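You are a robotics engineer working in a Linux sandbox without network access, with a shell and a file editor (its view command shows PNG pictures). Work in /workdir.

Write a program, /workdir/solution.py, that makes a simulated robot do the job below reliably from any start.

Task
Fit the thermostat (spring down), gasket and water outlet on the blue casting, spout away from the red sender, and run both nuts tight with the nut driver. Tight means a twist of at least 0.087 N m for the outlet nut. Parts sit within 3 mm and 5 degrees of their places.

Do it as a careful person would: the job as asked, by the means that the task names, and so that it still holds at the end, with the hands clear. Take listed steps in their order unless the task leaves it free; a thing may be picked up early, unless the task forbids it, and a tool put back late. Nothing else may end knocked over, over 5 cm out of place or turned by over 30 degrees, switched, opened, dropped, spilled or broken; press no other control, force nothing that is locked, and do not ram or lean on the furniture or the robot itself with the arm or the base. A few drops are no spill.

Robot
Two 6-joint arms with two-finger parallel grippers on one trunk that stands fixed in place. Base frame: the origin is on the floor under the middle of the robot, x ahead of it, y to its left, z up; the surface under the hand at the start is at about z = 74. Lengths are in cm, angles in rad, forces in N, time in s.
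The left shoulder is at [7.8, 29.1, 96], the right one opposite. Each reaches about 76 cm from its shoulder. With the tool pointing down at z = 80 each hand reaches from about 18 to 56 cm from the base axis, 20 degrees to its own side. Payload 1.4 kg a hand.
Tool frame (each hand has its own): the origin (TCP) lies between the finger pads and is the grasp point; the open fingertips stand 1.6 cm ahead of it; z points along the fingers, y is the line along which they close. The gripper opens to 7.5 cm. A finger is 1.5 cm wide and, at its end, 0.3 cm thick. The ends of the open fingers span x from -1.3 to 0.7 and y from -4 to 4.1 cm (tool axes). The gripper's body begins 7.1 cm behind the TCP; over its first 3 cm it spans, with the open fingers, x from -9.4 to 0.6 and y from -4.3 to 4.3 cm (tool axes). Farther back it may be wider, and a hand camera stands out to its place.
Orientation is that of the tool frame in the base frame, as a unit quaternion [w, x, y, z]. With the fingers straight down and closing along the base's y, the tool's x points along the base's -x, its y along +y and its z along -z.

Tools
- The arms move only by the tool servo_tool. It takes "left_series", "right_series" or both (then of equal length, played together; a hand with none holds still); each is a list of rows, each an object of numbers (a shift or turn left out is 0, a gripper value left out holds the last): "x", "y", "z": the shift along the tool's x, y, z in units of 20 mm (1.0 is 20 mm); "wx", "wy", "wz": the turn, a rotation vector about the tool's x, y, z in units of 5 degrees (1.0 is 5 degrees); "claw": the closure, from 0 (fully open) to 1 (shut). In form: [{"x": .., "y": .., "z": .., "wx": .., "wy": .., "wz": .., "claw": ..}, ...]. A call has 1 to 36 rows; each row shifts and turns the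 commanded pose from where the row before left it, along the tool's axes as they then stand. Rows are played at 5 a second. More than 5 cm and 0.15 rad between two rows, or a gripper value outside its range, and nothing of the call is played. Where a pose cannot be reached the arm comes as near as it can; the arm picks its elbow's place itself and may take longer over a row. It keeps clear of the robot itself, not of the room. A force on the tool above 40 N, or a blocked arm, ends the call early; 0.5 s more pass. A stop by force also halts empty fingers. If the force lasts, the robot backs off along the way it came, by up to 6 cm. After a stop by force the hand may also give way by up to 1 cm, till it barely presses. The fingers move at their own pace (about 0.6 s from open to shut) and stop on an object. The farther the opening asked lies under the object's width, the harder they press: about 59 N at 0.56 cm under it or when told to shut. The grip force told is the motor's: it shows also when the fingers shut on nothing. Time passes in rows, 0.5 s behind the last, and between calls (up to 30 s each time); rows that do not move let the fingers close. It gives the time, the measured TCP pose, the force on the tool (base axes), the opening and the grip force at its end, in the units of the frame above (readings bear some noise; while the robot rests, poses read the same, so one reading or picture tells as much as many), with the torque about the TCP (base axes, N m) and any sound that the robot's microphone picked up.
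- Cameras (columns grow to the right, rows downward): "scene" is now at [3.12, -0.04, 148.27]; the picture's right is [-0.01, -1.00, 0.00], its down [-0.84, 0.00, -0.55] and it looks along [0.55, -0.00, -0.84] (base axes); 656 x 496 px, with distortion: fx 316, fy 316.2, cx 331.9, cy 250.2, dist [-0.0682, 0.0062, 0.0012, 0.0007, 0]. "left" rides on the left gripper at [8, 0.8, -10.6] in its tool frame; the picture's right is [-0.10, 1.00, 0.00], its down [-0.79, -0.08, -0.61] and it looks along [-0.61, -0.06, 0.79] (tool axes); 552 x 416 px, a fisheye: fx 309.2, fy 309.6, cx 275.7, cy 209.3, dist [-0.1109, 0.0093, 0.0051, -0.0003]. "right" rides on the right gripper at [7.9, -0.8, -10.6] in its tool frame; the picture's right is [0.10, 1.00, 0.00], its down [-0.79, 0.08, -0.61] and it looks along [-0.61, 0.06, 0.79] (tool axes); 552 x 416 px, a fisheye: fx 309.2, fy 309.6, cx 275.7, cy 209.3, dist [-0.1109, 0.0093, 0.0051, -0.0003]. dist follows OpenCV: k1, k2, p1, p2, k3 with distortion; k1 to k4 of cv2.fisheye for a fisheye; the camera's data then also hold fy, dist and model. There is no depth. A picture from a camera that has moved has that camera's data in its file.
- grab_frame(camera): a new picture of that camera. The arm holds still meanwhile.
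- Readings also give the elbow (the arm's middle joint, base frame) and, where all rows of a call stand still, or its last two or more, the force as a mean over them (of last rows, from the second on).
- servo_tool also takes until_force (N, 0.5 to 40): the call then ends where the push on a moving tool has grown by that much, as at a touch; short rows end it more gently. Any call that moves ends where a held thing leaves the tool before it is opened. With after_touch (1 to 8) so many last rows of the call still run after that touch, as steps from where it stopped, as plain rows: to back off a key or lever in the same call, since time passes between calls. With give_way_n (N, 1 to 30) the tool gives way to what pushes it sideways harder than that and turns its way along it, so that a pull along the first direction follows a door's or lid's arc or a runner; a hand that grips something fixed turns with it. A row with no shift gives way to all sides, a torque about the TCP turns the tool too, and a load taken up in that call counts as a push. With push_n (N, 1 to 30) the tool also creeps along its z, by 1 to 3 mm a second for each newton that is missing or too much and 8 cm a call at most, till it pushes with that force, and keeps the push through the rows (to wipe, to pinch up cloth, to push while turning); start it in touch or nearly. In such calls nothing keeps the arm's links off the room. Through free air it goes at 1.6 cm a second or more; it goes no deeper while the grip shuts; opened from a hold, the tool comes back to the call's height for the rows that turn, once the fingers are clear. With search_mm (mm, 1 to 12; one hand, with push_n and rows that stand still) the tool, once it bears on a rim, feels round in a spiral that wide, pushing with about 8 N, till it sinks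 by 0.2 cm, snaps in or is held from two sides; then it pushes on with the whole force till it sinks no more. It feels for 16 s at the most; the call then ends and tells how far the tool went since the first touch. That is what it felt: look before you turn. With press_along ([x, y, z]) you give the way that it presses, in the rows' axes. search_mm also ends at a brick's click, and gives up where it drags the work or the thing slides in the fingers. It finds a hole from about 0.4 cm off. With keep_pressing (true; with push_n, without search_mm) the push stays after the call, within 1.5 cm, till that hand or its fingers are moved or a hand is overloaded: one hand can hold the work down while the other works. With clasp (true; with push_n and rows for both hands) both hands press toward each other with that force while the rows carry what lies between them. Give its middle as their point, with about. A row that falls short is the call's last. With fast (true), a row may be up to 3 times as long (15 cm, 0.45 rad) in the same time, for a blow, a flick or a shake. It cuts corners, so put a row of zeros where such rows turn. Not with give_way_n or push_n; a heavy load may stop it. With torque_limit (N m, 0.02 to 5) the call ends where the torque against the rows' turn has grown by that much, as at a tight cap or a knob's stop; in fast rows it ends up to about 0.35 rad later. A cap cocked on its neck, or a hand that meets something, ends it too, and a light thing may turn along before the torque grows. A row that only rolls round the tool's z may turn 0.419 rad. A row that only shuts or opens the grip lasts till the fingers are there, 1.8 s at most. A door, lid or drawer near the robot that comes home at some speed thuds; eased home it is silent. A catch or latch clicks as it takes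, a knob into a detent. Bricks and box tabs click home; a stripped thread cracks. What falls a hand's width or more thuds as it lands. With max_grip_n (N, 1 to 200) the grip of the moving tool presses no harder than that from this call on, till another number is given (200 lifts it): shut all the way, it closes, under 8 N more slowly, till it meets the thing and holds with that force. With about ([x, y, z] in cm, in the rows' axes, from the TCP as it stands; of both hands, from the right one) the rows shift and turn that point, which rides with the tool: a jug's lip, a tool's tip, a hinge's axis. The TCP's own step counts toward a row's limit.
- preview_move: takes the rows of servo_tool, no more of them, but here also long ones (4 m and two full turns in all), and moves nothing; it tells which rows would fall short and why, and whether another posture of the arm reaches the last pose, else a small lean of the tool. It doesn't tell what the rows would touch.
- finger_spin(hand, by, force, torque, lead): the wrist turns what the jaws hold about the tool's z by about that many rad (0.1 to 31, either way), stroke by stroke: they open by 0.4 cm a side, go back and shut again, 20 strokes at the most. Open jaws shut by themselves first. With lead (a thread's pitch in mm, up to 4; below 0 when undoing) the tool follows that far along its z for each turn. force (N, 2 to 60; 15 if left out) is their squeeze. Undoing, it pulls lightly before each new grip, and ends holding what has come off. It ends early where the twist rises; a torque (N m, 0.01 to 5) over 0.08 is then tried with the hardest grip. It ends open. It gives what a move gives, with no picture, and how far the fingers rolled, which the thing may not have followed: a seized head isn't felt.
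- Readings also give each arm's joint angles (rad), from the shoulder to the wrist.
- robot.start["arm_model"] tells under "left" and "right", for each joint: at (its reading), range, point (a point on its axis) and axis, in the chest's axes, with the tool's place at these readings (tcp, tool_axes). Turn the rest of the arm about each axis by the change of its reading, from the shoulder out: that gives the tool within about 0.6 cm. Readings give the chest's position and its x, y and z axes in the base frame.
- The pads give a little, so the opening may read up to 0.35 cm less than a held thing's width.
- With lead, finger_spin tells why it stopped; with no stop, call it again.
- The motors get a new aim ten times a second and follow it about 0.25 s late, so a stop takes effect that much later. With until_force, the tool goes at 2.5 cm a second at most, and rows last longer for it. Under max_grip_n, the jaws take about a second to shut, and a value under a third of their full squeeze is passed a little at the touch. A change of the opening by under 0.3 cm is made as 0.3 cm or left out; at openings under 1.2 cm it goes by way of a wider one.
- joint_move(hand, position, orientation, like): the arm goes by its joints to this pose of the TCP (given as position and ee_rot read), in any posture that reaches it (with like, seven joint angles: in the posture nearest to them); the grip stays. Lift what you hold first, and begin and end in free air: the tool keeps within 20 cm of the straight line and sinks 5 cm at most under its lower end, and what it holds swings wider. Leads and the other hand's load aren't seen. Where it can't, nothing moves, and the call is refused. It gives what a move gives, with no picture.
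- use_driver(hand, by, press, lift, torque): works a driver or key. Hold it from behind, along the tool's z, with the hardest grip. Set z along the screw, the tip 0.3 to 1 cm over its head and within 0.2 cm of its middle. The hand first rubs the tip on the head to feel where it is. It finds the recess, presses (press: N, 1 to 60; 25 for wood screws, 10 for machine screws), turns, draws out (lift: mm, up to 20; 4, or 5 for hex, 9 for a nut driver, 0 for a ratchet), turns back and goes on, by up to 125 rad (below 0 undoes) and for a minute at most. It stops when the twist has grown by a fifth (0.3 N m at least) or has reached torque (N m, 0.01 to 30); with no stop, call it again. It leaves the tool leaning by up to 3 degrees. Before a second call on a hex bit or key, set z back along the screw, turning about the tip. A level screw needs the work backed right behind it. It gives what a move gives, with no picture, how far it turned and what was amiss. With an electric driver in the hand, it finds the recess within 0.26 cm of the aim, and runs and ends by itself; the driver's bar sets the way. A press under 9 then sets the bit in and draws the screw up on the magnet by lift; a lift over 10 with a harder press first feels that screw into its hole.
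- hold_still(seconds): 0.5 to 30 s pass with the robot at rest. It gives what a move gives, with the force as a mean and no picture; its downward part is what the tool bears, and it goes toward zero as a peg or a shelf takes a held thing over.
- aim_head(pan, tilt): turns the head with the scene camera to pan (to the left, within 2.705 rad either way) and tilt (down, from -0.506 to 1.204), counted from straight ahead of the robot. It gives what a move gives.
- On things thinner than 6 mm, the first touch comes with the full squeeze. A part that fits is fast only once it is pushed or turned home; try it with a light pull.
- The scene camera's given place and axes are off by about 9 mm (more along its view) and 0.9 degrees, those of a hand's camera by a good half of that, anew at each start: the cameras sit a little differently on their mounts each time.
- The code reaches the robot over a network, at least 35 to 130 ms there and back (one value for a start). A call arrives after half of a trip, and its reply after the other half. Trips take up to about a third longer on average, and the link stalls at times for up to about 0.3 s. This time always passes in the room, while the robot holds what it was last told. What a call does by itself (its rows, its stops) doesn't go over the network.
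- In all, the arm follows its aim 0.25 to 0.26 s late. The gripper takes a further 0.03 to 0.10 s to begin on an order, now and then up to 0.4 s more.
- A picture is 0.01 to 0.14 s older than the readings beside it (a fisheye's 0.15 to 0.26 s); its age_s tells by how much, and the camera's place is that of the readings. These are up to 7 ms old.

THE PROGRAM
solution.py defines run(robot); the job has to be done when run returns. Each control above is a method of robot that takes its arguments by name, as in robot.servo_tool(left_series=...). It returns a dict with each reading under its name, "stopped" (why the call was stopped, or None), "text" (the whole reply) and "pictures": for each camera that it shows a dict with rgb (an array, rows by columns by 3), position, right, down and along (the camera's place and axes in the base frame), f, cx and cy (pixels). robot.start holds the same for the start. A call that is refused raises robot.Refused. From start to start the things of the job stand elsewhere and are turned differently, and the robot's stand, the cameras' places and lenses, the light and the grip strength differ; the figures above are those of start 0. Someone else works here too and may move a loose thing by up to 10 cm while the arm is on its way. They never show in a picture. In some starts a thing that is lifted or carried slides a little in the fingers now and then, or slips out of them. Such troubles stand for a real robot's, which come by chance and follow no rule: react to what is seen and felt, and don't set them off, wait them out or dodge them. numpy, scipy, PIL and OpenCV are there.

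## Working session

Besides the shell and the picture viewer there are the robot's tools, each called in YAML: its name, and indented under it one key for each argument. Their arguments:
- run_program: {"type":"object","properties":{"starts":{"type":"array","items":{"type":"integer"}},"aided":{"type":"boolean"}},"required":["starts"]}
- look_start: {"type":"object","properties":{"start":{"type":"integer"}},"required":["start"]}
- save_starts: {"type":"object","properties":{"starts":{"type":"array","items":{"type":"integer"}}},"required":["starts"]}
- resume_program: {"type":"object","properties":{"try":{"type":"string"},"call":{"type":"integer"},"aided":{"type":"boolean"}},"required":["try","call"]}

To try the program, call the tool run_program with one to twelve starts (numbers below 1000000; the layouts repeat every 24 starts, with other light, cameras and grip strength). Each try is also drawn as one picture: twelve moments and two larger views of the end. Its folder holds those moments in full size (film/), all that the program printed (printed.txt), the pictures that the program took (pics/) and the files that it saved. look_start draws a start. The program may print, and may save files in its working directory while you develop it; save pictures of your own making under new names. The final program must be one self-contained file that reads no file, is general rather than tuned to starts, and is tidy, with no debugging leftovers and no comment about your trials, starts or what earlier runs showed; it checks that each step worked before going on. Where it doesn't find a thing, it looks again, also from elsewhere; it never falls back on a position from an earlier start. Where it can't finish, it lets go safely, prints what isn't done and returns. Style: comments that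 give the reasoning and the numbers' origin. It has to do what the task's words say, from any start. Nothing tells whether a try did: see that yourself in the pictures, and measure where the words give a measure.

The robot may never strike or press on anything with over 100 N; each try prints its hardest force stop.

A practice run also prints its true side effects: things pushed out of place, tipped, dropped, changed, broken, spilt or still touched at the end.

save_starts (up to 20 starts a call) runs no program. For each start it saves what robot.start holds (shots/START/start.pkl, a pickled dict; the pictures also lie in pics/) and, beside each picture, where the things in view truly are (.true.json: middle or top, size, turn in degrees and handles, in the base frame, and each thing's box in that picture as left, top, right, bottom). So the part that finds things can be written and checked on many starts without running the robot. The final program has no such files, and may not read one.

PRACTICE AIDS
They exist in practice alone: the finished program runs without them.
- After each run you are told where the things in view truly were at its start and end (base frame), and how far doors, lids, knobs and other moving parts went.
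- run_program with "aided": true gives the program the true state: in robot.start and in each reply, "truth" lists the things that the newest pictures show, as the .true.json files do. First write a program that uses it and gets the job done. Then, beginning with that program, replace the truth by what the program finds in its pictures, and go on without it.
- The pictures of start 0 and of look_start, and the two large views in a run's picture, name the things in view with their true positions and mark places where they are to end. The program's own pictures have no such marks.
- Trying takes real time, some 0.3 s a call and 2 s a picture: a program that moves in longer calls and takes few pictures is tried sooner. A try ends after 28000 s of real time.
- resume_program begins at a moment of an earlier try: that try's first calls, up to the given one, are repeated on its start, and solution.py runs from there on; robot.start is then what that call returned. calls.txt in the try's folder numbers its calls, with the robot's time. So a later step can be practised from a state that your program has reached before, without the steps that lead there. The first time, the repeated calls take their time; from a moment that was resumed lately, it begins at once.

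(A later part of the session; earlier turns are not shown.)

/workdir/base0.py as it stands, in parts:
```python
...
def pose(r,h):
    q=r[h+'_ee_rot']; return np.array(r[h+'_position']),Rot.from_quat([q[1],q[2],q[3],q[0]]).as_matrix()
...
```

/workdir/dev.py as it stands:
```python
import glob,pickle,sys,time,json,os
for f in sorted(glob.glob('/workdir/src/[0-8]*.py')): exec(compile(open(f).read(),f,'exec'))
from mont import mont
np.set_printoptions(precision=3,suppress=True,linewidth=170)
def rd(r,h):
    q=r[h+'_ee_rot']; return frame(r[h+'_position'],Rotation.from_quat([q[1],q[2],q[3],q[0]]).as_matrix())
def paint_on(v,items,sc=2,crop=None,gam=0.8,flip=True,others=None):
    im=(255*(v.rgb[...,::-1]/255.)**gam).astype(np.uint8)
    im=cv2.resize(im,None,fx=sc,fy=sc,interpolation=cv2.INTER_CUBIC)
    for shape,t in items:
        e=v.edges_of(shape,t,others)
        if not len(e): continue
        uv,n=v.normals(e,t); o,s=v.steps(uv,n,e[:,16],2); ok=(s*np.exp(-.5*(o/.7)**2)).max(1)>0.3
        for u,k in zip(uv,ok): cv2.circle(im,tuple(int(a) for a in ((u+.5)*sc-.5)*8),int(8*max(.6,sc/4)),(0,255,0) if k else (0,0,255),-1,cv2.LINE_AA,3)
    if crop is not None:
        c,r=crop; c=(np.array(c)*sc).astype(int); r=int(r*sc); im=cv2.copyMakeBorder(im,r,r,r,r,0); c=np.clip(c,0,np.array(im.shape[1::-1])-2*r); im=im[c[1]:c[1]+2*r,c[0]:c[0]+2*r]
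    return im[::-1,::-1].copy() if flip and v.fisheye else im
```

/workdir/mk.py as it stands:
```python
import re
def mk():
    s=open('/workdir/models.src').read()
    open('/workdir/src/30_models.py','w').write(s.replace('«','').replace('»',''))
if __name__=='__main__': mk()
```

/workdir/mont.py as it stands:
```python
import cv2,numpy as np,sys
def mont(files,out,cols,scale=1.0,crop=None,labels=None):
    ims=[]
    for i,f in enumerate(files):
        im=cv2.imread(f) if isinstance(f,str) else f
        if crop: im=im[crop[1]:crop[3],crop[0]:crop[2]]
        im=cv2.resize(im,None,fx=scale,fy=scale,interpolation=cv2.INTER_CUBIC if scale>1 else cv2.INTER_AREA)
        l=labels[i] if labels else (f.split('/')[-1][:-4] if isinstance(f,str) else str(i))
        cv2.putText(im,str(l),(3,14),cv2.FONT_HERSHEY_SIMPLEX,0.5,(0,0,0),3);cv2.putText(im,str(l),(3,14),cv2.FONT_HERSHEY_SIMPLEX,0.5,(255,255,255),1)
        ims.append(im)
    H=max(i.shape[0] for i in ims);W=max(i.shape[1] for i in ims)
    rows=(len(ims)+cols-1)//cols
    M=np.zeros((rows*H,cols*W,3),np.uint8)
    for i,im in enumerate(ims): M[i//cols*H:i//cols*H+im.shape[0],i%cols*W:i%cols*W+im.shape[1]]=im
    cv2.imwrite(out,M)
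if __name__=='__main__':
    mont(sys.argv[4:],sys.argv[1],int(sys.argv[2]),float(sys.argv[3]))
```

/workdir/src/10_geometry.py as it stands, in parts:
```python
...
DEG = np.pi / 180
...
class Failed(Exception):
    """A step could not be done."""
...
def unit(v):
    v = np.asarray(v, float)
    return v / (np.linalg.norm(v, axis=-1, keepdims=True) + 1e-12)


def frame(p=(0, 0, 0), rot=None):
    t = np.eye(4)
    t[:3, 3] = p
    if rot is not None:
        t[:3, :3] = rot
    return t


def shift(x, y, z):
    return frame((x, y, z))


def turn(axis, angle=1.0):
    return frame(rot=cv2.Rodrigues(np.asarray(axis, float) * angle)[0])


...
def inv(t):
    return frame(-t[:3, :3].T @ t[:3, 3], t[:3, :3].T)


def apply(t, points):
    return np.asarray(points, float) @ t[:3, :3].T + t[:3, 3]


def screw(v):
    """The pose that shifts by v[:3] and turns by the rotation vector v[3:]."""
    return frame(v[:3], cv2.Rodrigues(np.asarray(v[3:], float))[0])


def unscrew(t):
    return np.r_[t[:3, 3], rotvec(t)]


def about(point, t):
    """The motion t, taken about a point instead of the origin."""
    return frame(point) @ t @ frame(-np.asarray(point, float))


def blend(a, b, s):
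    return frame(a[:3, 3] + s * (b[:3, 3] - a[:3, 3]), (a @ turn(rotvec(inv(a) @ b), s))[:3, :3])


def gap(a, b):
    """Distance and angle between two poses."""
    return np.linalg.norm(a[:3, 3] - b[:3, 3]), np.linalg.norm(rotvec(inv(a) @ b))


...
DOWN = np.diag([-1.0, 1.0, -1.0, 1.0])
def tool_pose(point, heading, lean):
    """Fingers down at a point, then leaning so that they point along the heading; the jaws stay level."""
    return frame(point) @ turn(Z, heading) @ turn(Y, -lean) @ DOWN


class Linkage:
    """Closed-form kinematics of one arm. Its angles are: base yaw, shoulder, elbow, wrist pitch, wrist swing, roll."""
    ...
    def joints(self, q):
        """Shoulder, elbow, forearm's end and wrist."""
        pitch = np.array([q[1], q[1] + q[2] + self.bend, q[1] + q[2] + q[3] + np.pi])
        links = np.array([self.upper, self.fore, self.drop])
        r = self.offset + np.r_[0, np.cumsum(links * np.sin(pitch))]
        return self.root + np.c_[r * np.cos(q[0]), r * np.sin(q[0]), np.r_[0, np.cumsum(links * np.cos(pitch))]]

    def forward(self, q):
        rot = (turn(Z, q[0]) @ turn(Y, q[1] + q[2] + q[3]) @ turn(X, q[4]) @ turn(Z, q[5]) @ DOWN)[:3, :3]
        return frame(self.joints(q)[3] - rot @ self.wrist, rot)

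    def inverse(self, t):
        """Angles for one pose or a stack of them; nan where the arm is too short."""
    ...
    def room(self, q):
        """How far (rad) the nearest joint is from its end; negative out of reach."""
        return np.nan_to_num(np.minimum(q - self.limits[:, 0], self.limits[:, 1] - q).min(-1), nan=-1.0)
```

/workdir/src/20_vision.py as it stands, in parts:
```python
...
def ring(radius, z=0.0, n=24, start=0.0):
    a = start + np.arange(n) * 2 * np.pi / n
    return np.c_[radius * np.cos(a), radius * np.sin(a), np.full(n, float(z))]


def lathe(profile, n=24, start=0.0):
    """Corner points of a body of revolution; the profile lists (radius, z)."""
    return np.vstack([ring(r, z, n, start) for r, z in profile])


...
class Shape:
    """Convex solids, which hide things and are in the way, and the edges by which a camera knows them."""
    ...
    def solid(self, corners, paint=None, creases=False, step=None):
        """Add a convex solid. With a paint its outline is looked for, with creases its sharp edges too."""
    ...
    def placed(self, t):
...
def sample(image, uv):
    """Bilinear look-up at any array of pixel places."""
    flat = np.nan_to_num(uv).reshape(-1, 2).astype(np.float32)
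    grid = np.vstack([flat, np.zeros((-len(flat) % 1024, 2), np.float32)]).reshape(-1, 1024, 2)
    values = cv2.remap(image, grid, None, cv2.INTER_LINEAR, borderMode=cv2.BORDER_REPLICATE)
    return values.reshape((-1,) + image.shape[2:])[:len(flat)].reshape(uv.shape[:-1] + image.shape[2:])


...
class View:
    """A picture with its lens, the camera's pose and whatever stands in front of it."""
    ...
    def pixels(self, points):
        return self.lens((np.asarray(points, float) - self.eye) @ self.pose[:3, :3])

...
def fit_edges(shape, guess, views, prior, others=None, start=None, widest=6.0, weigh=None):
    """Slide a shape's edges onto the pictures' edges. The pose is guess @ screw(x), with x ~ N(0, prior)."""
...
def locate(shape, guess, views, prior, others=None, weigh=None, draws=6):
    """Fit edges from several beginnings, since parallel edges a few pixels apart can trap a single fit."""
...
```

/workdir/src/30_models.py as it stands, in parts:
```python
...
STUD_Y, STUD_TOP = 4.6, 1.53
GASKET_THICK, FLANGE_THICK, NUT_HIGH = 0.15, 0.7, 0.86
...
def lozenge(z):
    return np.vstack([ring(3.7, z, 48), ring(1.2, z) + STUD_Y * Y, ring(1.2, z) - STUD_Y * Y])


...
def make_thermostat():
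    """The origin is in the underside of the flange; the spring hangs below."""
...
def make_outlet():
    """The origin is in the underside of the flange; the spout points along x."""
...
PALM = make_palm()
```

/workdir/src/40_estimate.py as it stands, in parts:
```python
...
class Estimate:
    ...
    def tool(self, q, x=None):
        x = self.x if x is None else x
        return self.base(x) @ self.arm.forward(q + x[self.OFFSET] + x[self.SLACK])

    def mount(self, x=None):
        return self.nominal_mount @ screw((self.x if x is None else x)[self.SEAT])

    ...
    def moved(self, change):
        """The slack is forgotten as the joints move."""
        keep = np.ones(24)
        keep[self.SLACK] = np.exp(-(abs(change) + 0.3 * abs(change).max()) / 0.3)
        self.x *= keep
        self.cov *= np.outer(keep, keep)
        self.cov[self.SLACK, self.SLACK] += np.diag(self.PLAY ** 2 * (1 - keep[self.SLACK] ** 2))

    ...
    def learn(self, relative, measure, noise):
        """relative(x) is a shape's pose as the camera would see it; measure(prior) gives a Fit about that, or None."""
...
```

View /workdir/v/a.png

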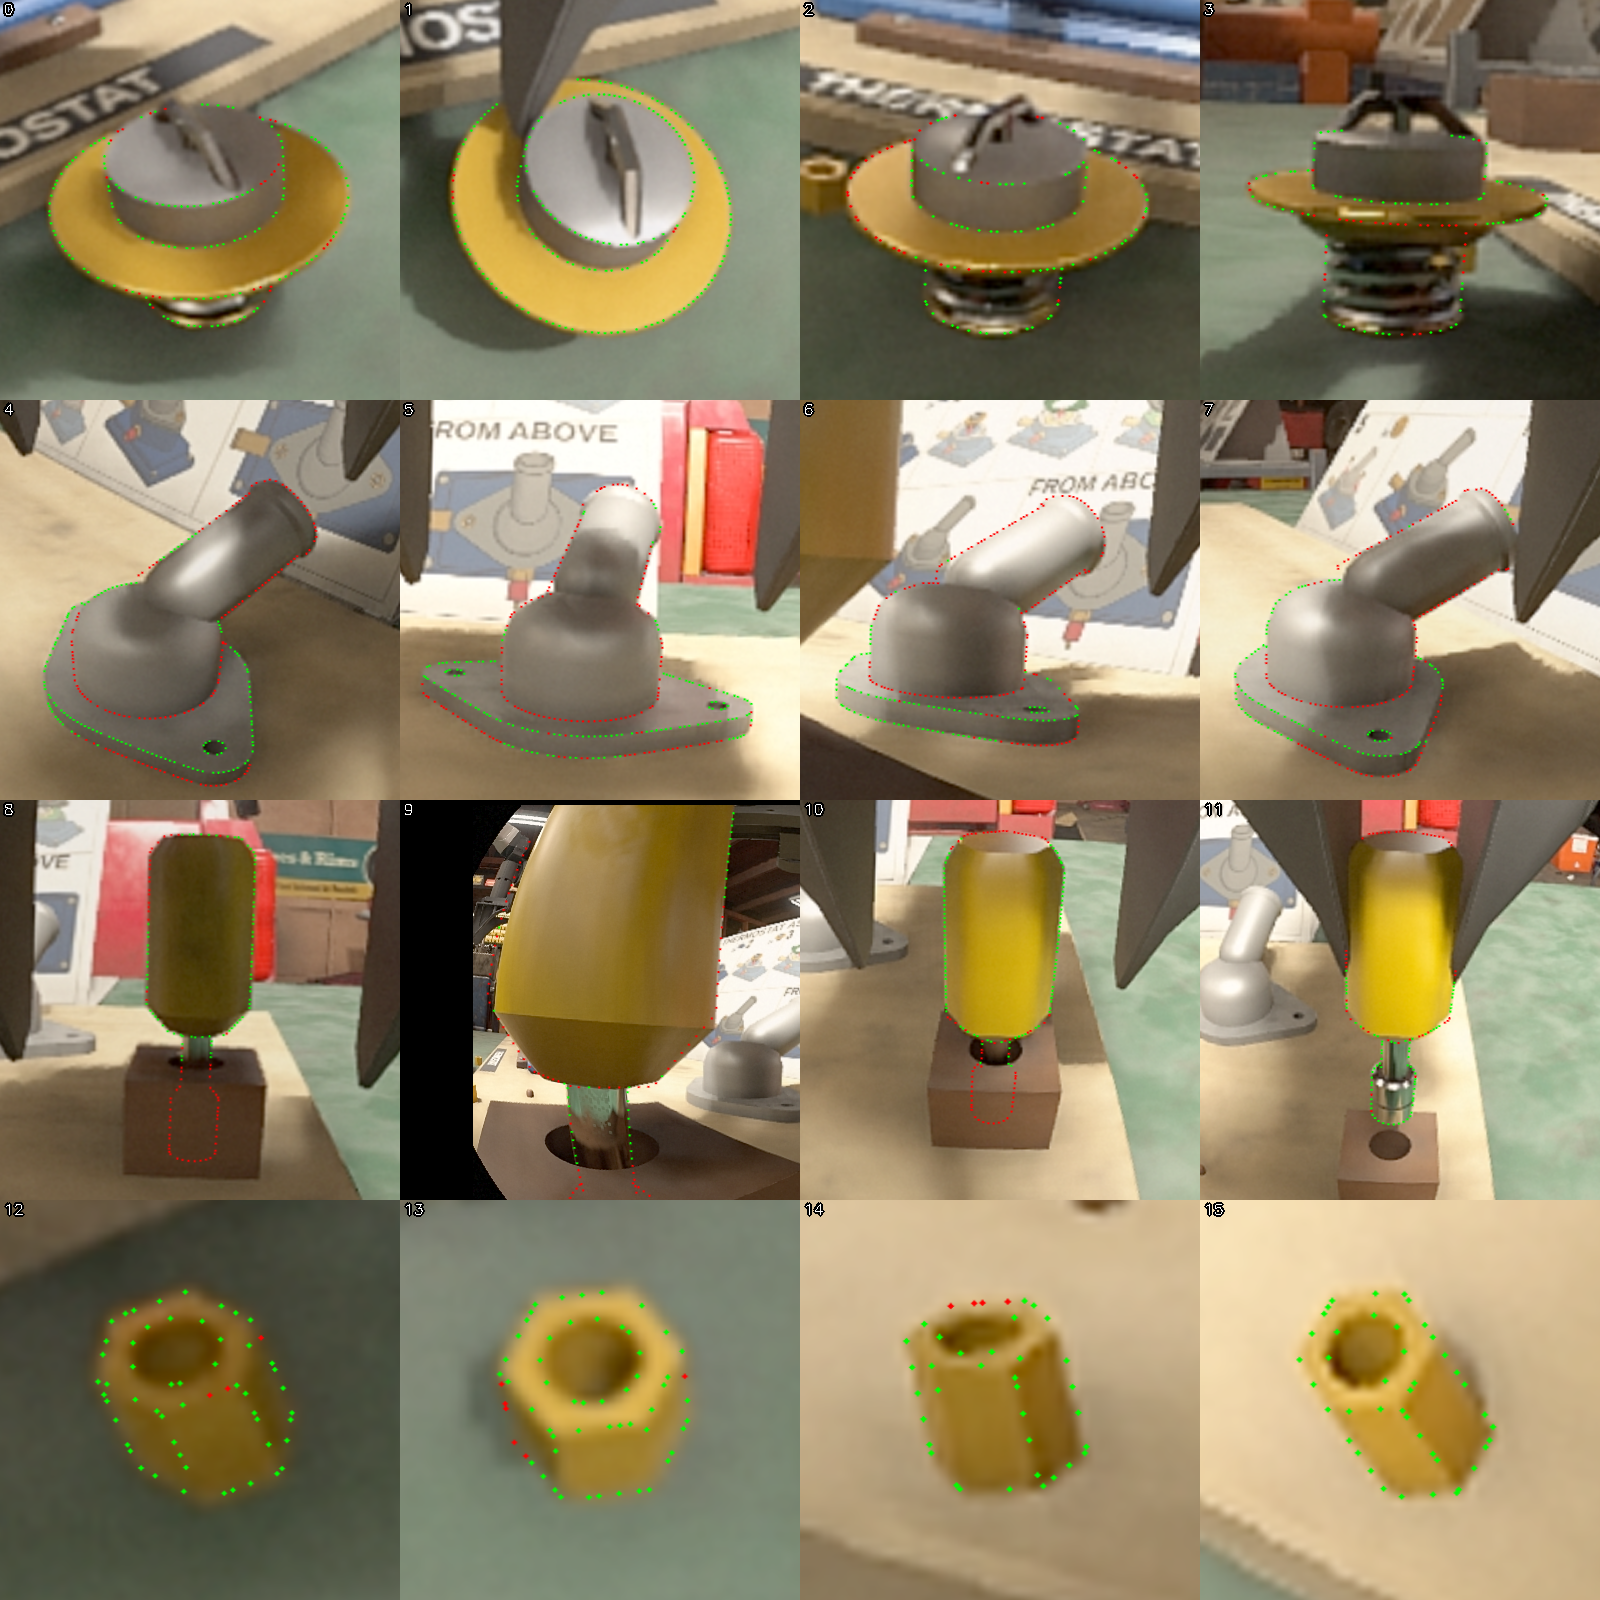

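```bash
cd /workdir; cat > t15.py <<'E'
from dev import *
from scipy.optimize import least_squares
R,poses=pickle.load(open('views3.pkl','rb'))
def torques(arm,q):
    J=arm.joints(q); T=arm.forward(q); hand=apply(T,[-4,0,-9]); rad=np.array([np.cos(q[0]),np.sin(q[0]),0]); side=np.cross(Z,rad)
    pts=[((J[0]+J[1])/2,1.3),((J[1]+J[2])/2,1.0),(J[3],.75),(hand,.75)]
    ax4=(turn(Z,q[0])@turn(Y,q[1]+q[2]+q[3]))[:3,0]
    def tq(o,ax,ps): return sum(np.cross(p-o,-9.8*m*Z)@ax for p,m in ps)/100
    return np.array([0,tq(J[0],side,pts),tq(J[1],side,pts[1:]),tq(J[2],side,pts[2:]),tq(J[3],ax4,pts[3:]),tq(J[3],-T[:3,2],[(apply(T,[1,0,-9]),.3)])])
for st,runs in((2,('004_start2','005_start2','006_start2')),(13,('005_start13',))):
  start=pickle.load(open(f'shots/{st}/start.pkl','rb'))
  for h in('left','right'):
    arm=Linkage(start['arm_model'][h],start['chest position']); D=[]
    for run in runs:
        pq=None
        for tag,hh,v,f,m,M,q in R[run][0]:
            if hh!=h: continue
            if f is not None and f.count>300 and (run[:3]=='005'): D.append((q,np.sign(q-pq)*(abs(q-pq)>.01),v.pose@inv(M),torques(arm,q)))
            pq=q
    for name,mask in(('off',(0,0,0)),('sag',(1,0,0)),('back',(0,1,0)),('both',(1,1,0)),('both+len',(1,1,1))):
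        def res(x,full=False):
            B=inv(shift(49.5,2,81))@about(arm.root,screw(x[6:12])); r=[]
            a=copy.copy(arm); a.upper+=x[30]*mask[2]; a.fore+=x[31]*mask[2]; a.drop+=x[32]*mask[2]
            for q,s,T,tau in D:
                e=unscrew(inv(T)@B@a.forward(q+x[:6]+mask[0]*x[12:18]*tau+mask[1]*x[18:24]*s)@screw(x[24:30])); r.append(np.r_[T[:3,:3]@e[:3],T[:3,:3]@e[3:]])
            r=np.array(r)
            if full: return r
            return np.r_[(r/np.r_[[.04]*3,[.002]*3]).ravel(),x/np.r_[[.04]*6,[.3]*3,[.003]*3,[.01]*6,[.005]*6,[.1]*3,[.01]*3,[.3]*3]]
        s=least_squares(res,np.zeros(33)); r=res(s.x,True); x=s.x
        print(st,h,len(D),name,r[:,:3].std(0)*10,r[:,3:].std(0)/DEG)
        if name[:4]=='both': print('    off',x[:6]/DEG,'foot',x[6:9],x[9:12]/DEG,'\n    sag',x[12:18]/DEG,'back',x[18:24]/DEG,x[30:],'tau',np.mean([d[3] for d in D],0))
E
python t15.py
```

```text
2 left 18 off [0.584 0.738 0.345] [0.131 0.175 0.211]
2 left 18 sag [0.527 0.688 0.357] [0.102 0.134 0.2  ]
2 left 18 back [0.497 0.607 0.32 ] [0.122 0.166 0.212]
2 left 18 both [0.488 0.601 0.338] [0.103 0.133 0.187]
    off [-0.408 -0.942  0.611 -2.094  2.323  2.69 ] foot [-0.941 -0.155 -0.201] [ 0.248 -0.206 -0.002] 
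    sag [ 0.     0.055 -0.072  0.408  0.867 -0.058] back [-0.026 -0.01   0.016 -0.009  0.082 -0.103] [0. 0. 0.] tau [ 0.     9.876  5.074  0.414  0.003 -0.001]
2 left 18 both+len [0.494 0.602 0.338] [0.103 0.132 0.186]
    off [-0.408 -0.918  0.753 -2.18   2.323  2.69 ] foot [-0.912 -0.173 -0.118] [ 0.25  -0.201 -0.002] 
    sag [ 0.     0.06  -0.1    0.422  0.875 -0.048] back [-0.022 -0.012  0.014 -0.01   0.083 -0.102] [-0.08   0.005 -0.041] tau [ 0.     9.876  5.074  0.414  0.003 -0.001]
2 right 18 off [0.811 0.865 1.09 ] [0.173 0.242 0.163]
2 right 18 sag [0.853 0.741 0.949] [0.13  0.209 0.157]
2 right 18 back [0.723 0.753 0.861] [0.137 0.202 0.151]
2 right 18 both [0.729 0.683 0.774] [0.124 0.192 0.153]
    off [-0.259  0.411 -1.559 -1.285  0.336 -2.306] foot [-0.326 -0.077  0.281] [-0.18  -0.024 -0.001] 
    sag [ 0.    -0.038  0.446 -0.292  0.314  0.006] back [-0.058 -0.162 -0.211 -0.239  0.026 -0.026] [0. 0. 0.] tau [ 0.    10.924  4.988  0.234 -0.104 -0.002]
2 right 18 both+len [0.643 0.656 0.8  ] [0.119 0.19  0.156]
    off [-0.292  0.143 -1.886 -1.014  0.319 -2.274] foot [-0.546 -0.194  0.093] [-0.131 -0.064 -0.002] 
    sag [ 0.    -0.026  0.498 -0.252  0.292 -0.025] back [-0.075 -0.172 -0.229 -0.243  0.016 -0.029] [0.212 0.126 0.106] tau [ 0.    10.924  4.988  0.234 -0.104 -0.002]
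13 left 18 off [0.698 0.73  0.392] [0.117 0.161 0.157]
13 left 18 sag [0.542 0.622 0.316] [0.084 0.104 0.154]
13 left 18 back [0.532 0.57  0.258] [0.095 0.149 0.169]
13 left 18 both [0.48  0.509 0.203] [0.076 0.099 0.154]
    off [ 0.144 -0.119 -0.516  1.409  0.309  0.583] foot [ 0.533 -0.111 -0.087] [ 0.233 -0.074  0.001] 
    sag [-0.     0.012  0.134  0.263  0.492  0.164] back [-0.062 -0.027  0.027 -0.025  0.023 -0.054] [0. 0. 0.] tau [ 0.     9.87   5.08   0.418  0.004 -0.001]
13 left 18 both+len [0.464 0.501 0.218] [0.076 0.093 0.153]
    off [ 0.148 -0.246 -0.44   1.475  0.309  0.581] foot [ 0.431 -0.05  -0.11 ] [ 0.218 -0.097  0.001] 
    sag [0.    0.032 0.097 0.29  0.596 0.161] back [-0.066 -0.03   0.021 -0.028  0.027 -0.056] [ 0.009  0.103 -0.076] tau [ 0.     9.87   5.08   0.418  0.004 -0.001]
13 right 18 off [1.014 1.238 2.051] [0.259 0.389 0.175]
13 right 18 sag [1.052 1.112 1.753] [0.207 0.314 0.178]
13 right 18 back [0.899 1.183 1.839] [0.188 0.313 0.19 ]
13 right 18 both [0.841 1.091 1.651] [0.176 0.296 0.19 ]
    off [-0.277  2.233 -3.175 -3.062 -0.019 -0.323] foot [-0.88  -0.022  0.876] [ 0.097 -0.241 -0.002] 
    sag [ 0.    -0.134  0.872 -0.818  0.072 -0.087] back [-0.056 -0.143 -0.158 -0.284  0.007 -0.076] [0. 0. 0.] tau [ 0.    10.932  4.985  0.23  -0.104 -0.001]
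13 right 18 both+len [0.788 1.077 1.635] [0.167 0.3   0.184]
    off [-0.292  1.216 -2.76  -3.044  0.026 -0.287] foot [-1.008 -0.075  1.025] [ 0.06  -0.292 -0.002] 
    sag [-0.    -0.078  0.859 -0.536 -0.086 -0.079] back [-0.072 -0.129 -0.143 -0.274 -0.009 -0.069] [0.026 0.177 0.379] tau [ 0.    10.932  4.985  0.23  -0.104 -0.001]
```

```bash
cd /workdir; cat >> t15.py <<'E'
    if h=='right' or st==2:
        B=inv(shift(49.5,2,81))
        for q,s,T,tau in D: print(q/DEG//1,s,(arm.inverse(inv(B)@T)-q)/DEG,tau[1:5])
E
sed -i "s/for name,mask in((.*):/for name,mask in(('off',(0,0,0)),):/" t15.py; python t15.py | sed 's/  */ /g'
```

```text
2 left 18 off [0.584 0.738 0.345] [0.131 0.175 0.211]
[-33. 52. -43. -10. -1. -1.] [-1. 1. -1. 1. -0. -1.] [-1.232 -3.233 5.782 -5.1 2.413 3.41 ] [11.332 4.898 -0.031 0. ]
[-33. 49. -38. -12. -1. 49.] [-0. -1. 1. -1. -0. 1.] [-1.15 -2.792 5.053 -4.689 2.819 3.439] [11.127 4.912 -0.03 0.023]
[-33. 50. -39. -12. -1. -51.] [ 0. 1. -1. 0. -0. -1.] [-1.486 -2.478 4.512 -4.16 2.466 3.761] [11.186 4.911 -0.03 -0.021]
[-33. 48. -31. -32. -1. -1.] [-0. -1. 1. -1. 0. 1.] [-1.072 -2.385 4.271 -4.157 2.726 3.436] [11.383 5.323 0.387 0.001]
[-33. 40. -13. -58. 0. 0.] [-0. -1. 1. -1. 0. 0.] [-1.043 -1.651 2.786 -3.164 2.728 3.336] [10.837 5.579 0.788 -0. ]
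[-36. 43. -21. -48. 17. 33.] [-1. 1. -1. 1. 1. 1.] [-1.192 -1.866 3.301 -3.582 2.986 3.216] [11.118 5.546 0.66 -0.141]
[-30. 43. -22. -47. -18. -34.] [ 1. 0. -1. 0. -1. -1.] [-1.322 -2.266 3.823 -3.954 2.849 3.479] [11.151 5.544 0.654 0.14 ]
[-37. 38. -18. -42. 1. -46.] [-1. -1. 1. 1. 1. -1.] [-1.349 -1.913 3.23 -3.429 2.635 3.591] [10.538 5.448 0.544 -0.029]
[-29. 38. -18. -41. -2. 45.] [ 1. -0. 0. 0. -1. 1.] [-1.381 -2.058 3.433 -3.626 3.04 3.391] [10.485 5.43 0.527 0.031]
[-33. 19. 27. -92. 0. 0.] [-1. -1. 1. -1. 1. -1.] [-1.375 -1.619 2.35 -2.965 3.447 3.426] [ 8.035 5.274 1.132 -0.003]
[-43. 20. 24. -83. 26. 30.] [-1. 0. -1. 1. 1. 1.] [-1.548 -1.598 2.525 -3.324 3.229 2.757] [ 7.982 5.183 0.952 -0.19 ]
[-23. 19. 25. -83. -27. -31.] [ 1. -0. 0. -0. -1. -1.] [-1.294 -1.985 2.678 -3.282 2.99 3.75 ] [7.957 5.192 0.961 0.186]
[-33. 40. -4. -38. -1. -1.] [-1. 1. -1. 1. 1. 1.] [-1.242 -1.596 2.657 -3.412 2.601 3.582] [ 9.77 4.505 -0.032 0.001]
[-40. 30. 12. -54. 10. 45.] [-1. -1. 1. -1. 1. 1.] [-1.48 -1.196 2.078 -2.906 3.024 3.745] [ 8.751 4.573 0.263 -0.081]
[-26. 30. 12. -54. -11. -46.] [ 1. -0. -0. -0. -1. -1.] [-1.204 -1.731 2.7 -3.447 2.589 3.818] [8.758 4.602 0.282 0.082]
[-33. 45. -35. -3. -1. -9.] [-1. 1. -1. 1. 1. 1.] [-1.109 -2.906 5.096 -5.18 2.382 3.513] [10.475 4.652 -0.289 0.002]
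[-16. 25. 12. -51. -11. -44.] [ 1. -1. 1. -1. -1. -1.] [-1.125 -2.079 3.04 -3.577 2.596 3.797] [8.386 4.814 0.316 0.082]
[-47. 25. 10. -51. 4. 35.] [-1. -0. -1. -1. 1. 1.] [-1.651 -1.221 2.074 -3.182 3.201 3.867] [ 8.497 4.953 0.389 -0.029]
2 right 18 off [0.811 0.865 1.09 ] [0.173 0.242 0.163]
[ 36. 60. -59. -4. 0. -1.] [ 1. 1. -1. 1. 0. 1.] [-0.204 -0.395 1.168 -1.259 0.136 -2.568] [11.923 4.841 -0.005 -0.001]
[ 36. 55. -49. -8. -1. 49.] [-0. -1. 1. -1. -0. 1.] [-0.007 -1.463 3.339 -2.626 0.18 -2.818] [11.606 4.892 -0.02 0.022]
[ 36. 61. -60. -3. 0. 17.] [-0. 1. -1. 1. 0. -1.] [ 0.068 -2.773 5.916 -4.085 -0.184 -2.868] [11.961 4.824 -0.011 0.009]
[ 37. 58. -51. -15. 13. 65.] [ 1. -1. 1. -1. 1. 1.] [-0.112 -1.436 3.399 -2.635 0.081 -2.804] [12.046 5.104 0.187 -0.105]
[ 36. 53. -37. -30. 26. 64.] [-1. -1. 1. -1. 1. -1.] [ 0.026 -0.557 1.845 -1.779 0.097 -2.734] [11.801 5.278 0.341 -0.224]
[ 35. 67. -67. -3. 29. 88.] [-0. 1. -1. 1. 1. 1.] [ 0.106 -2.745 5.072 -4.018 0.141 -2.963] [12.401 4.856 0.036 -0.254]
[ 39. 40. -13. -58. 7. 13.] [ 1. -1. 1. -1. -1. -1.] [-0.247 -0.309 1.353 -1.514 -0.086 -2.612] [10.858 5.598 0.792 -0.058]
[ 33. 55. -48. -21. 16. 5.] [-1. 1. -1. 1. 1. -1.] [ 0.064 -1.709 3.725 -2.922 -0.541 -3.042] [11.989 5.246 0.324 -0.151]
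[ 37. 38. -17. -36. 15. 99.] [ 1. -1. 1. -1. -1. 1.] [-0.122 -0.385 1.392 -1.432 0.156 -2.884] [10.339 5.266 0.376 -0.121]
[ 26. 34. 1. -62. 38. 55.] [-1. -1. 1. -1. 1. -1.] [ 0.013 -0.36 1.122 -1.485 0.01 -2.899] [ 9.819 5.168 0.617 -0.304]
[ 22. 58. -44. -10. 44. 100.] [-1. 1. -1. 1. 1. 1.] [ 0.074 -1.361 2.857 -2.7 0.236 -3.159] [11.744 4.772 -0.169 -0.371]
[ 29. 21. 26. -90. 21. 22.] [ 1. -1. 1. -1. -1. -1.] [-0.203 -0.205 0.928 -1.34 0.01 -2.686] [ 8.118 5.136 1.047 -0.145]
[ 31. 48. -17. -34. 0. 57.] [ 1. 1. -1. 1. -1. 1.] [-0.358 -0.726 1.636 -1.903 0.235 -2.781] [10.817 4.71 0.014 0.018]
[ 24. 55. -32. -23. 14. 104.] [-1. 1. -1. 1. 1. 1.] [-0.117 -0.761 1.85 -1.953 0.289 -2.866] [11.544 4.787 -0.068 -0.112]
[ 30. 32. 11. -59. 4. 18.] [ 1. -1. 1. -1. -1. -1.] [-0.327 -0.378 1.275 -1.683 -0.122 -2.648] [ 9.055 4.662 0.394 -0.038]
[ 35. 51. -45. -3. -9. 47.] [ 1. 1. -1. 1. -1. 1.] [-0.164 -1.716 3.562 -2.994 0.099 -3.029] [11.133 4.754 -0.156 0.105]
[ 18. 55. -40. -21. 13. 85.] [-1. 1. 1. -1. 1. 1.] [-0.31 -0.865 1.57 -1.673 0.241 -2.922] [11.802 5.074 0.133 -0.101]
[ 39. 20. 19. -55. 4. 14.] [ 1. -1. 1. -1. -1. -1.] [ 0.181 -0.505 1.308 -1.557 -0.38 -2.982] [ 7.676 4.815 0.385 -0.037]
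13 left 18 off [0.698 0.73 0.392] [0.117 0.161 0.157]
13 right 18 off [1.014 1.238 2.051] [0.259 0.389 0.175]
[ 35. 60. -58. -3. 0. -1.] [ 1. 1. -1. 1. 0. 1.] [ 0.645 -3.082 5.158 -4.556 -0.54 -1.096] [11.902 4.815 -0.037 -0.002]
[ 35. 56. -51. -7. 0. 49.] [-0. -1. 1. -1. -0. 1.] [ 0.641 -2.911 6.001 -4.717 -0.252 -1.213] [11.656 4.881 -0.019 0.022]
[ 36. 61. -61. -3. 0. 18.] [ 0. 1. -1. 1. -0. -1.] [ 0.471 -3.824 7.854 -5.715 -0.431 -1.235] [11.976 4.823 -0.005 0.009]
[ 37. 58. -51. -15. 13. 65.] [ 1. -1. 1. -1. 1. 1.] [ 0.33 -2.81 5.973 -4.731 -0.277 -1.068] [12.029 5.095 0.179 -0.104]
[ 35. 52. -36. -30. 27. 64.] [-1. -1. 1. -1. 1. -0.] [ 0.576 -1.925 4.257 -3.889 -0.364 -1. ] [11.777 5.275 0.339 -0.229]
[ 35. 69. -70. -2. 29. 88.] [-0. 1. -1. 1. 1. 1.] [ 0.559 -6.22 11.026 -8.232 -0.201 -1.275] [12.445 4.831 0.031 -0.254]
[ 39. 40. -13. -57. 7. 13.] [ 1. -1. 1. -1. -1. -1.] [ 0.389 -1.066 2.682 -3.005 -0.657 -0.741] [10.841 5.595 0.788 -0.061]
[ 32. 55. -47. -22. 16. 5.] [-1. 1. -1. 1. 1. -1.] [ 0.443 -2.613 5.262 -4.456 -0.767 -1.09 ] [11.946 5.25 0.327 -0.15 ]
[ 37. 38. -17. -36. 15. 100.] [ 1. -1. 1. -1. -0. 1.] [ 0.298 -1.215 2.862 -2.92 -0.1 -1.032] [10.357 5.27 0.376 -0.121]
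[ 25. 35. 1. -61. 39. 55.] [-1. -1. 1. -1. 1. -1.] [ 0.43 -1.273 2.377 -2.631 -0.142 -0.765] [ 9.874 5.173 0.61 -0.306]
[ 22. 59. -44. -10. 44. 100.] [-1. 1. -1. 1. 1. 1.] [ 0.342 -2.845 5.519 -4.801 0.192 -1.237] [11.773 4.779 -0.162 -0.371]
[ 29. 21. 25. -89. 21. 22.] [ 1. -1. 1. -1. -1. -1.] [ 0.313 -1.24 2.094 -2.405 -0.425 -0.603] [ 8.139 5.163 1.046 -0.145]
[ 31. 48. -17. -33. 0. 57.] [ 1. 1. -1. 1. -1. 1.] [ 0.164 -1.66 3.356 -3.469 0.064 -1.012] [10.803 4.699 0.003 0.019]
[ 24. 56. -33. -21. 14. 104.] [-1. 1. -1. 1. 1. 1.] [ 0.126 -2.588 5.309 -4.677 0.272 -1.007] [11.6 4.789 -0.08 -0.113]
[ 30. 32. 11. -59. 5. 18.] [ 1. -1. 1. -1. -1. -1.] [ 0.22 -1.202 2.382 -2.799 -0.405 -0.934] [ 9.062 4.67 0.385 -0.039]
[ 34. 51. -45. -3. -9. 48.] [ 1. 1. -1. 1. -1. 1.] [ 0.381 -3.017 5.935 -4.898 -0.079 -1.365] [11.11 4.754 -0.156 0.104]
[ 18. 55. -40. -21. 13. 85.] [-1. 1. 1. -1. 1. 1.] [-0.025 -2.829 5.315 -4.142 0.214 -0.795] [11.786 5.077 0.136 -0.1 ]
[ 38. 20. 19. -55. 4. 15.] [ 1. -1. 1. -1. -1. -1.] [ 0.723 -1.124 2.186 -2.668 -0.731 -1.301] [ 7.7 4.798 0.381 -0.038]
```

```bash
cd /workdir; head -12 runs/006_start2/calls.txt | cut -c1-200; python - <<'E'
import re
s=open('/workdir/models.src').read()
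s=s.replace('«','').replace('»','')
s=re.sub(r'STUD_Y, STUD_TOP = .*','STUD_Y, STUD_TOP = 4.6, 1.55',s)
s=re.sub(r'GASKET_THICK, FLANGE_THICK, NUT_HIGH = .*','GASKET_THICK, FLANGE_THICK, NUT_HIGH = 0.15, 0.7, 0.88',s)
s=s.replace("lathe([(0.3, 0), (0.27, 1.49), (0.2, STUD_TOP)], 12)","lathe([(0.29, 0), (0.28, 1.47), (0.2, STUD_TOP)], 12)")
a=s.index('def make_thermostat'); b=s.index('def make_gasket')
s=s[:a]+'''def make_thermostat():
    """The origin is in the underside of the flange; the spring hangs below."""
    s = Shape(0.1).solid(lathe([(1.27, -2.2), (1.27, 0)]), ANY)
    s.solid(lathe([(0.5, -2.5), (1.8, 0)]))
    s.solid(lathe([(2.66, 0), (2.69, 0.14)], 48), BRASS)
    s.solid(lathe([(1.55, 0.14), (1.55, 1.06)], 32), ANY, True)
    return s.solid(lathe([(1.0, 1.06), (0.5, 1.8)], 8))


'''+s[b:]
a=s.index('def make_outlet'); b=s.index('def make_fingers')
s=s[:a]+'''def make_outlet():
    """The origin is in the underside of the flange; the spout points along x."""
    s = Shape(0.15).solid(np.vstack([lozenge(0), lozenge(FLANGE_THICK)]), GREY, True)
    for side in (-1, 1):
        s.line(ring(0.35, FLANGE_THICK, 16) + side * STUD_Y * Y, Z, ANY)
    s.solid(lathe([(2.61, FLANGE_THICK), (2.61, 2.45), (2.36, 3.2), (1.9, 3.6), (1.0, 3.95)], 32), ANY)
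    spout = shift(0.8, 0, 3.55) @ turn(Y, 1.08)
    s.solid(apply(spout, lathe([(1.47, 0), (1.47, 5.5)])), GREY)
    return s.solid(apply(spout, lathe([(1.47, 4.75), (1.63, 5.08), (1.47, 5.54)])), GREY)


def make_nut():
    """The origin is in its middle; two flats face along y."""
    s = Shape(0.06).solid(lathe([(0.585, -NUT_HIGH / 2), (0.585, NUT_HIGH / 2)], 6), BRASS, True)
    return s.line(ring(0.32, NUT_HIGH / 2, 16), Z, ANY).line(ring(0.32, -NUT_HIGH / 2, 16), -Z, ANY)


def make_driver():
    """The origin is in the mouth of the socket; two flats of the handle face along y."""
    s = Shape(0.12).solid(lathe([(«0.75», 0), («0.75», «1.86»), (0.44, «2.22»)]), ANY)
    s.solid(lathe([(0.44, 2.0), (0.44, 4.1)], 12), ANY)
    return s.solid(lathe([(0.96, 4.02), (1.71, 4.86), (1.71, 9.34), (1.23, 9.8)], 6), BRASS)


'''+s[b:]
open('/workdir/models.src','w').write(s)
E
python mk.py
cat > src/50_hand.py <<'E'


# ---------------------------------------------------------------- a hand

WIDEST = 7.5


def hand_balls(opening):
    """Balls (x, y, z, radius; tool frame) that cover the hand; the radii include a margin, the least at the tips."""
    zs = np.array([1.6, 1.1, 0.6, 0.1, -0.4, -1.4, -2.4, -3.4, -4.4, -5.4, -6.4])
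    thick, back = np.interp(-zs, -FINGER_Z, FINGER_THICK), np.interp(-zs, -FINGER_Z, FINGER_BACK)
    balls = [[0.72 + s * (b - 0.72), side * (opening / 2 + out * t * (1 - 0.6 * s)), z, 0.06 * (1.6 - z)]
             for z, t, b in zip(zs, thick, back) for side in (-1, 1) for s in (0, 0.5, 1) for out in (0, 1)]
    balls += [[x, y, -8.3, 2.2] for x in (-8, -4.4, -0.8) for y in (-3.5, 0, 3.5)]      # palm
    balls += [[-4.4, 0, z, 5.0] for z in (-13, -17, -21)]                               # wrist
    balls += [[x, 0, -12, 1.8] for x in (2, 4, 6)] + [[9, 0, -11.8, 3.3]]               # camera on its stalk
    return np.array(balls)


def pinch(point, heading, lean, depth):
    """The tool's pose with its fingertips `depth` below a point that lies midway across the pads."""
    x, z = np.r_[0.72, 0.72, FINGER_BACK[:6]], np.r_[-6, 1.6, FINGER_Z[:6]]
    ahead, up = z * np.sin(lean) - x * np.cos(lean), -x * np.sin(lean) - z * np.cos(lean)
    low = up.argmin()
    level = up[low] + depth
    middle = (np.interp(level, up[low::-1], ahead[low::-1]) + np.interp(level, up[low:], ahead[low:])) / 2
    return frame(point) @ turn(Z, heading) @ shift(-middle, 0, -level) @ turn(Y, -lean) @ DOWN


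def raised(t, height):
    return shift(0, 0, height) @ t


def eased(n):
    """Shares of a way for n rows that start and stop softly."""
    return (1 - np.cos(np.arange(1, n + 1) * np.pi / n)) / 2


class Hand:
    """One arm. Poses are those of the true tool in the board's frame, unless they are called read or sent."""

    def __init__(self, robot, side):
        self.robot, self.side = robot, side
        self.arm = Linkage(robot.start['arm_model'][side], robot.start['chest position'])
        self.estimate = self.q = self.held = self.grip = None
        self.take(robot.start)
        self.sent = self.read
        self.mount = inv(self.read) @ View(robot.start['pictures'][side]).told
        outward = np.sign(self.arm.root[1])
        self.rest = self.arm.inverse(tool_pose([25, 42 * outward, 98], 0.5 * outward, 0))
        self.finger_looks = 0

    @property
    def pose(self):
        return self.estimate.tool(self.q)

    def note(self, read):
        q = self.arm.inverse(read)
        if np.isfinite(q).all():
            if self.estimate:
                self.estimate.moved(q - self.q)
            self.read, self.q = read, q

    def take(self, reply):
        w, x, y, z = reply[self.side + '_ee_rot']
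        self.note(frame(reply[self.side + '_position'], Rotation.from_quat([x, y, z, w]).as_matrix()))
        self.opening = reply[self.side + '_opening']
        self.force, self.torque = np.array(reply[self.side + '_ft_force']), np.array(reply[self.side + '_torque'])
        self.reply = reply

    # -- moving

    def play(self, sent, openings=None, **options):
        """Send poses as rows; returns why the robot stopped early, or None."""
        rows = []
        for pose, opening in zip(sent, np.broadcast_to(np.array(openings), len(sent))):
            step = unscrew(inv(self.sent) @ pose)
            rows.append(dict(zip(('x', 'y', 'z', 'wx', 'wy', 'wz'), np.r_[step[:3] / 2, step[3:] / (5 * DEG)].tolist())))
            if opening is not None:
                rows[-1]['claw'] = float(np.clip(1 - opening / WIDEST, 0, 1))
            self.sent = pose
        for i in range(0, len(rows), 36):
            self.take(self.robot.servo_tool(**{self.side + '_series': rows[i:i + 36]}, **options))
            if self.reply['stopped']:
                break
        # Rows count from the robot's own aim, which it moves when it stops or can't reach.
        distance, angle = gap(self.sent, self.read)
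        if self.reply['stopped'] or distance > 1.2 or angle > 0.1:
            self.sent = self.read
        return self.reply['stopped']

    def commands(self, poses):
        angles = self.estimate.angles(np.array(poses))
        if self.arm.room(angles).min() < 0:
            raise Failed(f'a pose is out of the {self.side} arm\'s reach')
        return [self.arm.forward(q) for q in angles]

    def swing(self, waypoints, opening=None):
        """Go through joint angles at up to 20 cm and 0.7 rad a second."""
        self.sent = blend(self.sent, self.read, 0.5)
        sent, here = [], self.arm.inverse(self.sent)
        for there in waypoints:
            for n in range(2, 200):
                leg = [self.arm.forward(here + s * (there - here)) for s in np.r_[0, eased(n)]]
                if (np.array([gap(a, b) for a, b in zip(leg, leg[1:])]) < [4.0, 0.14]).all():
                    break
            sent, here = sent + leg[1:], there
        return self.play(sent + sent[-1:], opening)

    def line(self, target, speed=6.0, opening=None, **options):
        """Go straight to a pose at up to `speed` cm a second."""
        start, end = self.sent, self.commands([target])[0]
        distance, angle = gap(start, end)
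        n = int(np.ceil(max(1, 8 * distance / speed, 12 * angle)))
        return self.play([blend(start, end, s) for s in eased(n)] + [end], opening, **options)

    def settle(self, target, within=0.04, tries=4):
        """Friction leaves the arm 1 to 2 mm short of its aim: aim beyond by what is missing."""
        want = self.commands([target])[0]
        for _ in range(tries):
            distance, angle = gap(self.read, want)
            if distance < within and angle < 10 * within * DEG + DEG or distance > 1.0:
                break
            self.play([self.sent @ screw(0.8 * unscrew(inv(self.read) @ want))] * 2)

    def jaws(self, opening, squeeze=200):
        self.play([self.sent] * 5, opening, max_grip_n=squeeze)

    # -- seeing

    def camera(self, x=None):
        return self.estimate.tool(self.q, x) @ self.estimate.mount(x)

    def see_fingers(self, view):
        """The fingers' outline tells how the camera sits on the hand, which is off by up to a centimetre."""
        fingers = make_fingers(self.opening)
        view.pose = self.estimate.mount()

        def measure(prior):
            start = None
            if not self.finger_looks:
                light = cv2.GaussianBlur(np.log(view.rgb.mean(2) + 10), (0, 0), 1)
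                slope = np.hypot(cv2.Sobel(light, -1, 1, 0), cv2.Sobel(light, -1, 0, 1)).clip(0, 0.8)
                shifts = np.stack(np.meshgrid(*[np.arange(-1.44, 1.45, 0.08)] * 3), -1).reshape(-1, 1, 3)
                score = sample(cv2.GaussianBlur(slope, (0, 0), 1), view.pixels(fingers.edges[::5, :3] + shifts)).mean(1)
                start = np.r_[shifts[score.argmax(), 0], 0, 0, 0]
            fit = fit_edges(fingers, np.eye(4), [view], prior, start=start, widest=2 if self.finger_looks else 4)
            return fit if fit.share > 0.6 else None

        if self.estimate.learn(lambda x: inv(self.estimate.mount(x)), measure, [0.03] * 3 + [0.003] * 3):
            self.finger_looks += 1

    def look(self, scenery, others):
        """Take a picture and correct the estimate by where the scenery shows in it."""
        view = View(self.robot.grab_frame(camera=self.side)['pictures'][self.side])
        self.note(view.told @ inv(self.mount))
        if not self.held and self.opening > 4 and self.finger_looks < 8:
            self.see_fingers(view)
        view.screen = (make_fingers(self.opening) + PALM).placed(inv(self.estimate.mount()))
        view.pose = self.camera()

        def measure(prior):
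            # What is near the fingers counts most: errors of the lens then shift both alike.
            tip = self.pose[:3, 3]
            fit = locate(scenery, np.eye(4), [view], prior, others,
                         lambda e: 1 / (0.6 + (np.linalg.norm(e[:, :3] - tip, axis=1) / 20) ** 2))
            return fit if fit.share > 0.5 and fit.count > 80 else None

        view.fit = self.estimate.learn(lambda x: inv(self.camera(x)), measure, [0.01] * 3 + [0.0005] * 3)
        view.pose = self.camera()
        return view
E
python - <<'E'
s=open('/workdir/models.src').read()
a=s.index('def make_fingers'); b=s.index('def make_palm')
s=s[:a]+'''# A finger is a wedge with a flat front at x = 0.72: its thickness and its rear edge along the tool's z.
FINGER_Z = np.array([1.6, 0.6, -0.4, -1.4, -2.4, -3.4, -4.4, -5.4, -6.2])
FINGER_THICK = np.array([«0.28», «0.4», «0.56», «0.75», «1.16», «1.57», «1.99», «2.4», «2.49»])
FINGER_BACK = np.array([«-0.75», «-1.43», «-2.23», «-2.86», «-3.5», «-4.17», «-4.88», -6.1, -8.0])


def make_fingers(opening):
    """Both fingers in the tool's frame. Only the edges that the hand's own camera sees well are noted."""
    s = Shape(0.1)
    for side in (-1, 1):
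        outer = np.c_[np.full(9, 0.72), side * (opening / 2 + FINGER_THICK), FINGER_Z]
        inner = np.c_[np.full(9, 0.72), np.full(9, side * (opening / 2 + «0.08»)), FINGER_Z]
        rear = np.c_[FINGER_BACK, inner[:, 1], FINGER_Z]
        for part in (slice(0, 4), slice(3, 9)):
            s.solid(np.vstack([outer[part], inner[part], rear[part], rear[part] + side * 0.2 * Y]))
        for line in (outer, rear[:7], np.array([inner[0], rear[0]]), np.array([outer[0], inner[0]])):
            s.line(line, unit([0.6, 0, -0.8]), ANY, closed=False)
    return s


'''+s[b:]
open('/workdir/models.src','w').write(s)
E
python mk.py
```

```text
1 2.6 s servo_tool
2 4.5 s servo_tool
3 5.5 s servo_tool
4 6.5 s servo_tool
5 7.4 s servo_tool
6 8.4 s servo_tool
7 9.6 s servo_tool
8 10.5 s servo_tool
9 11.5 s servo_tool
10 12.5 s servo_tool
11 13.4 s servo_tool
12 14.6 s servo_tool
```

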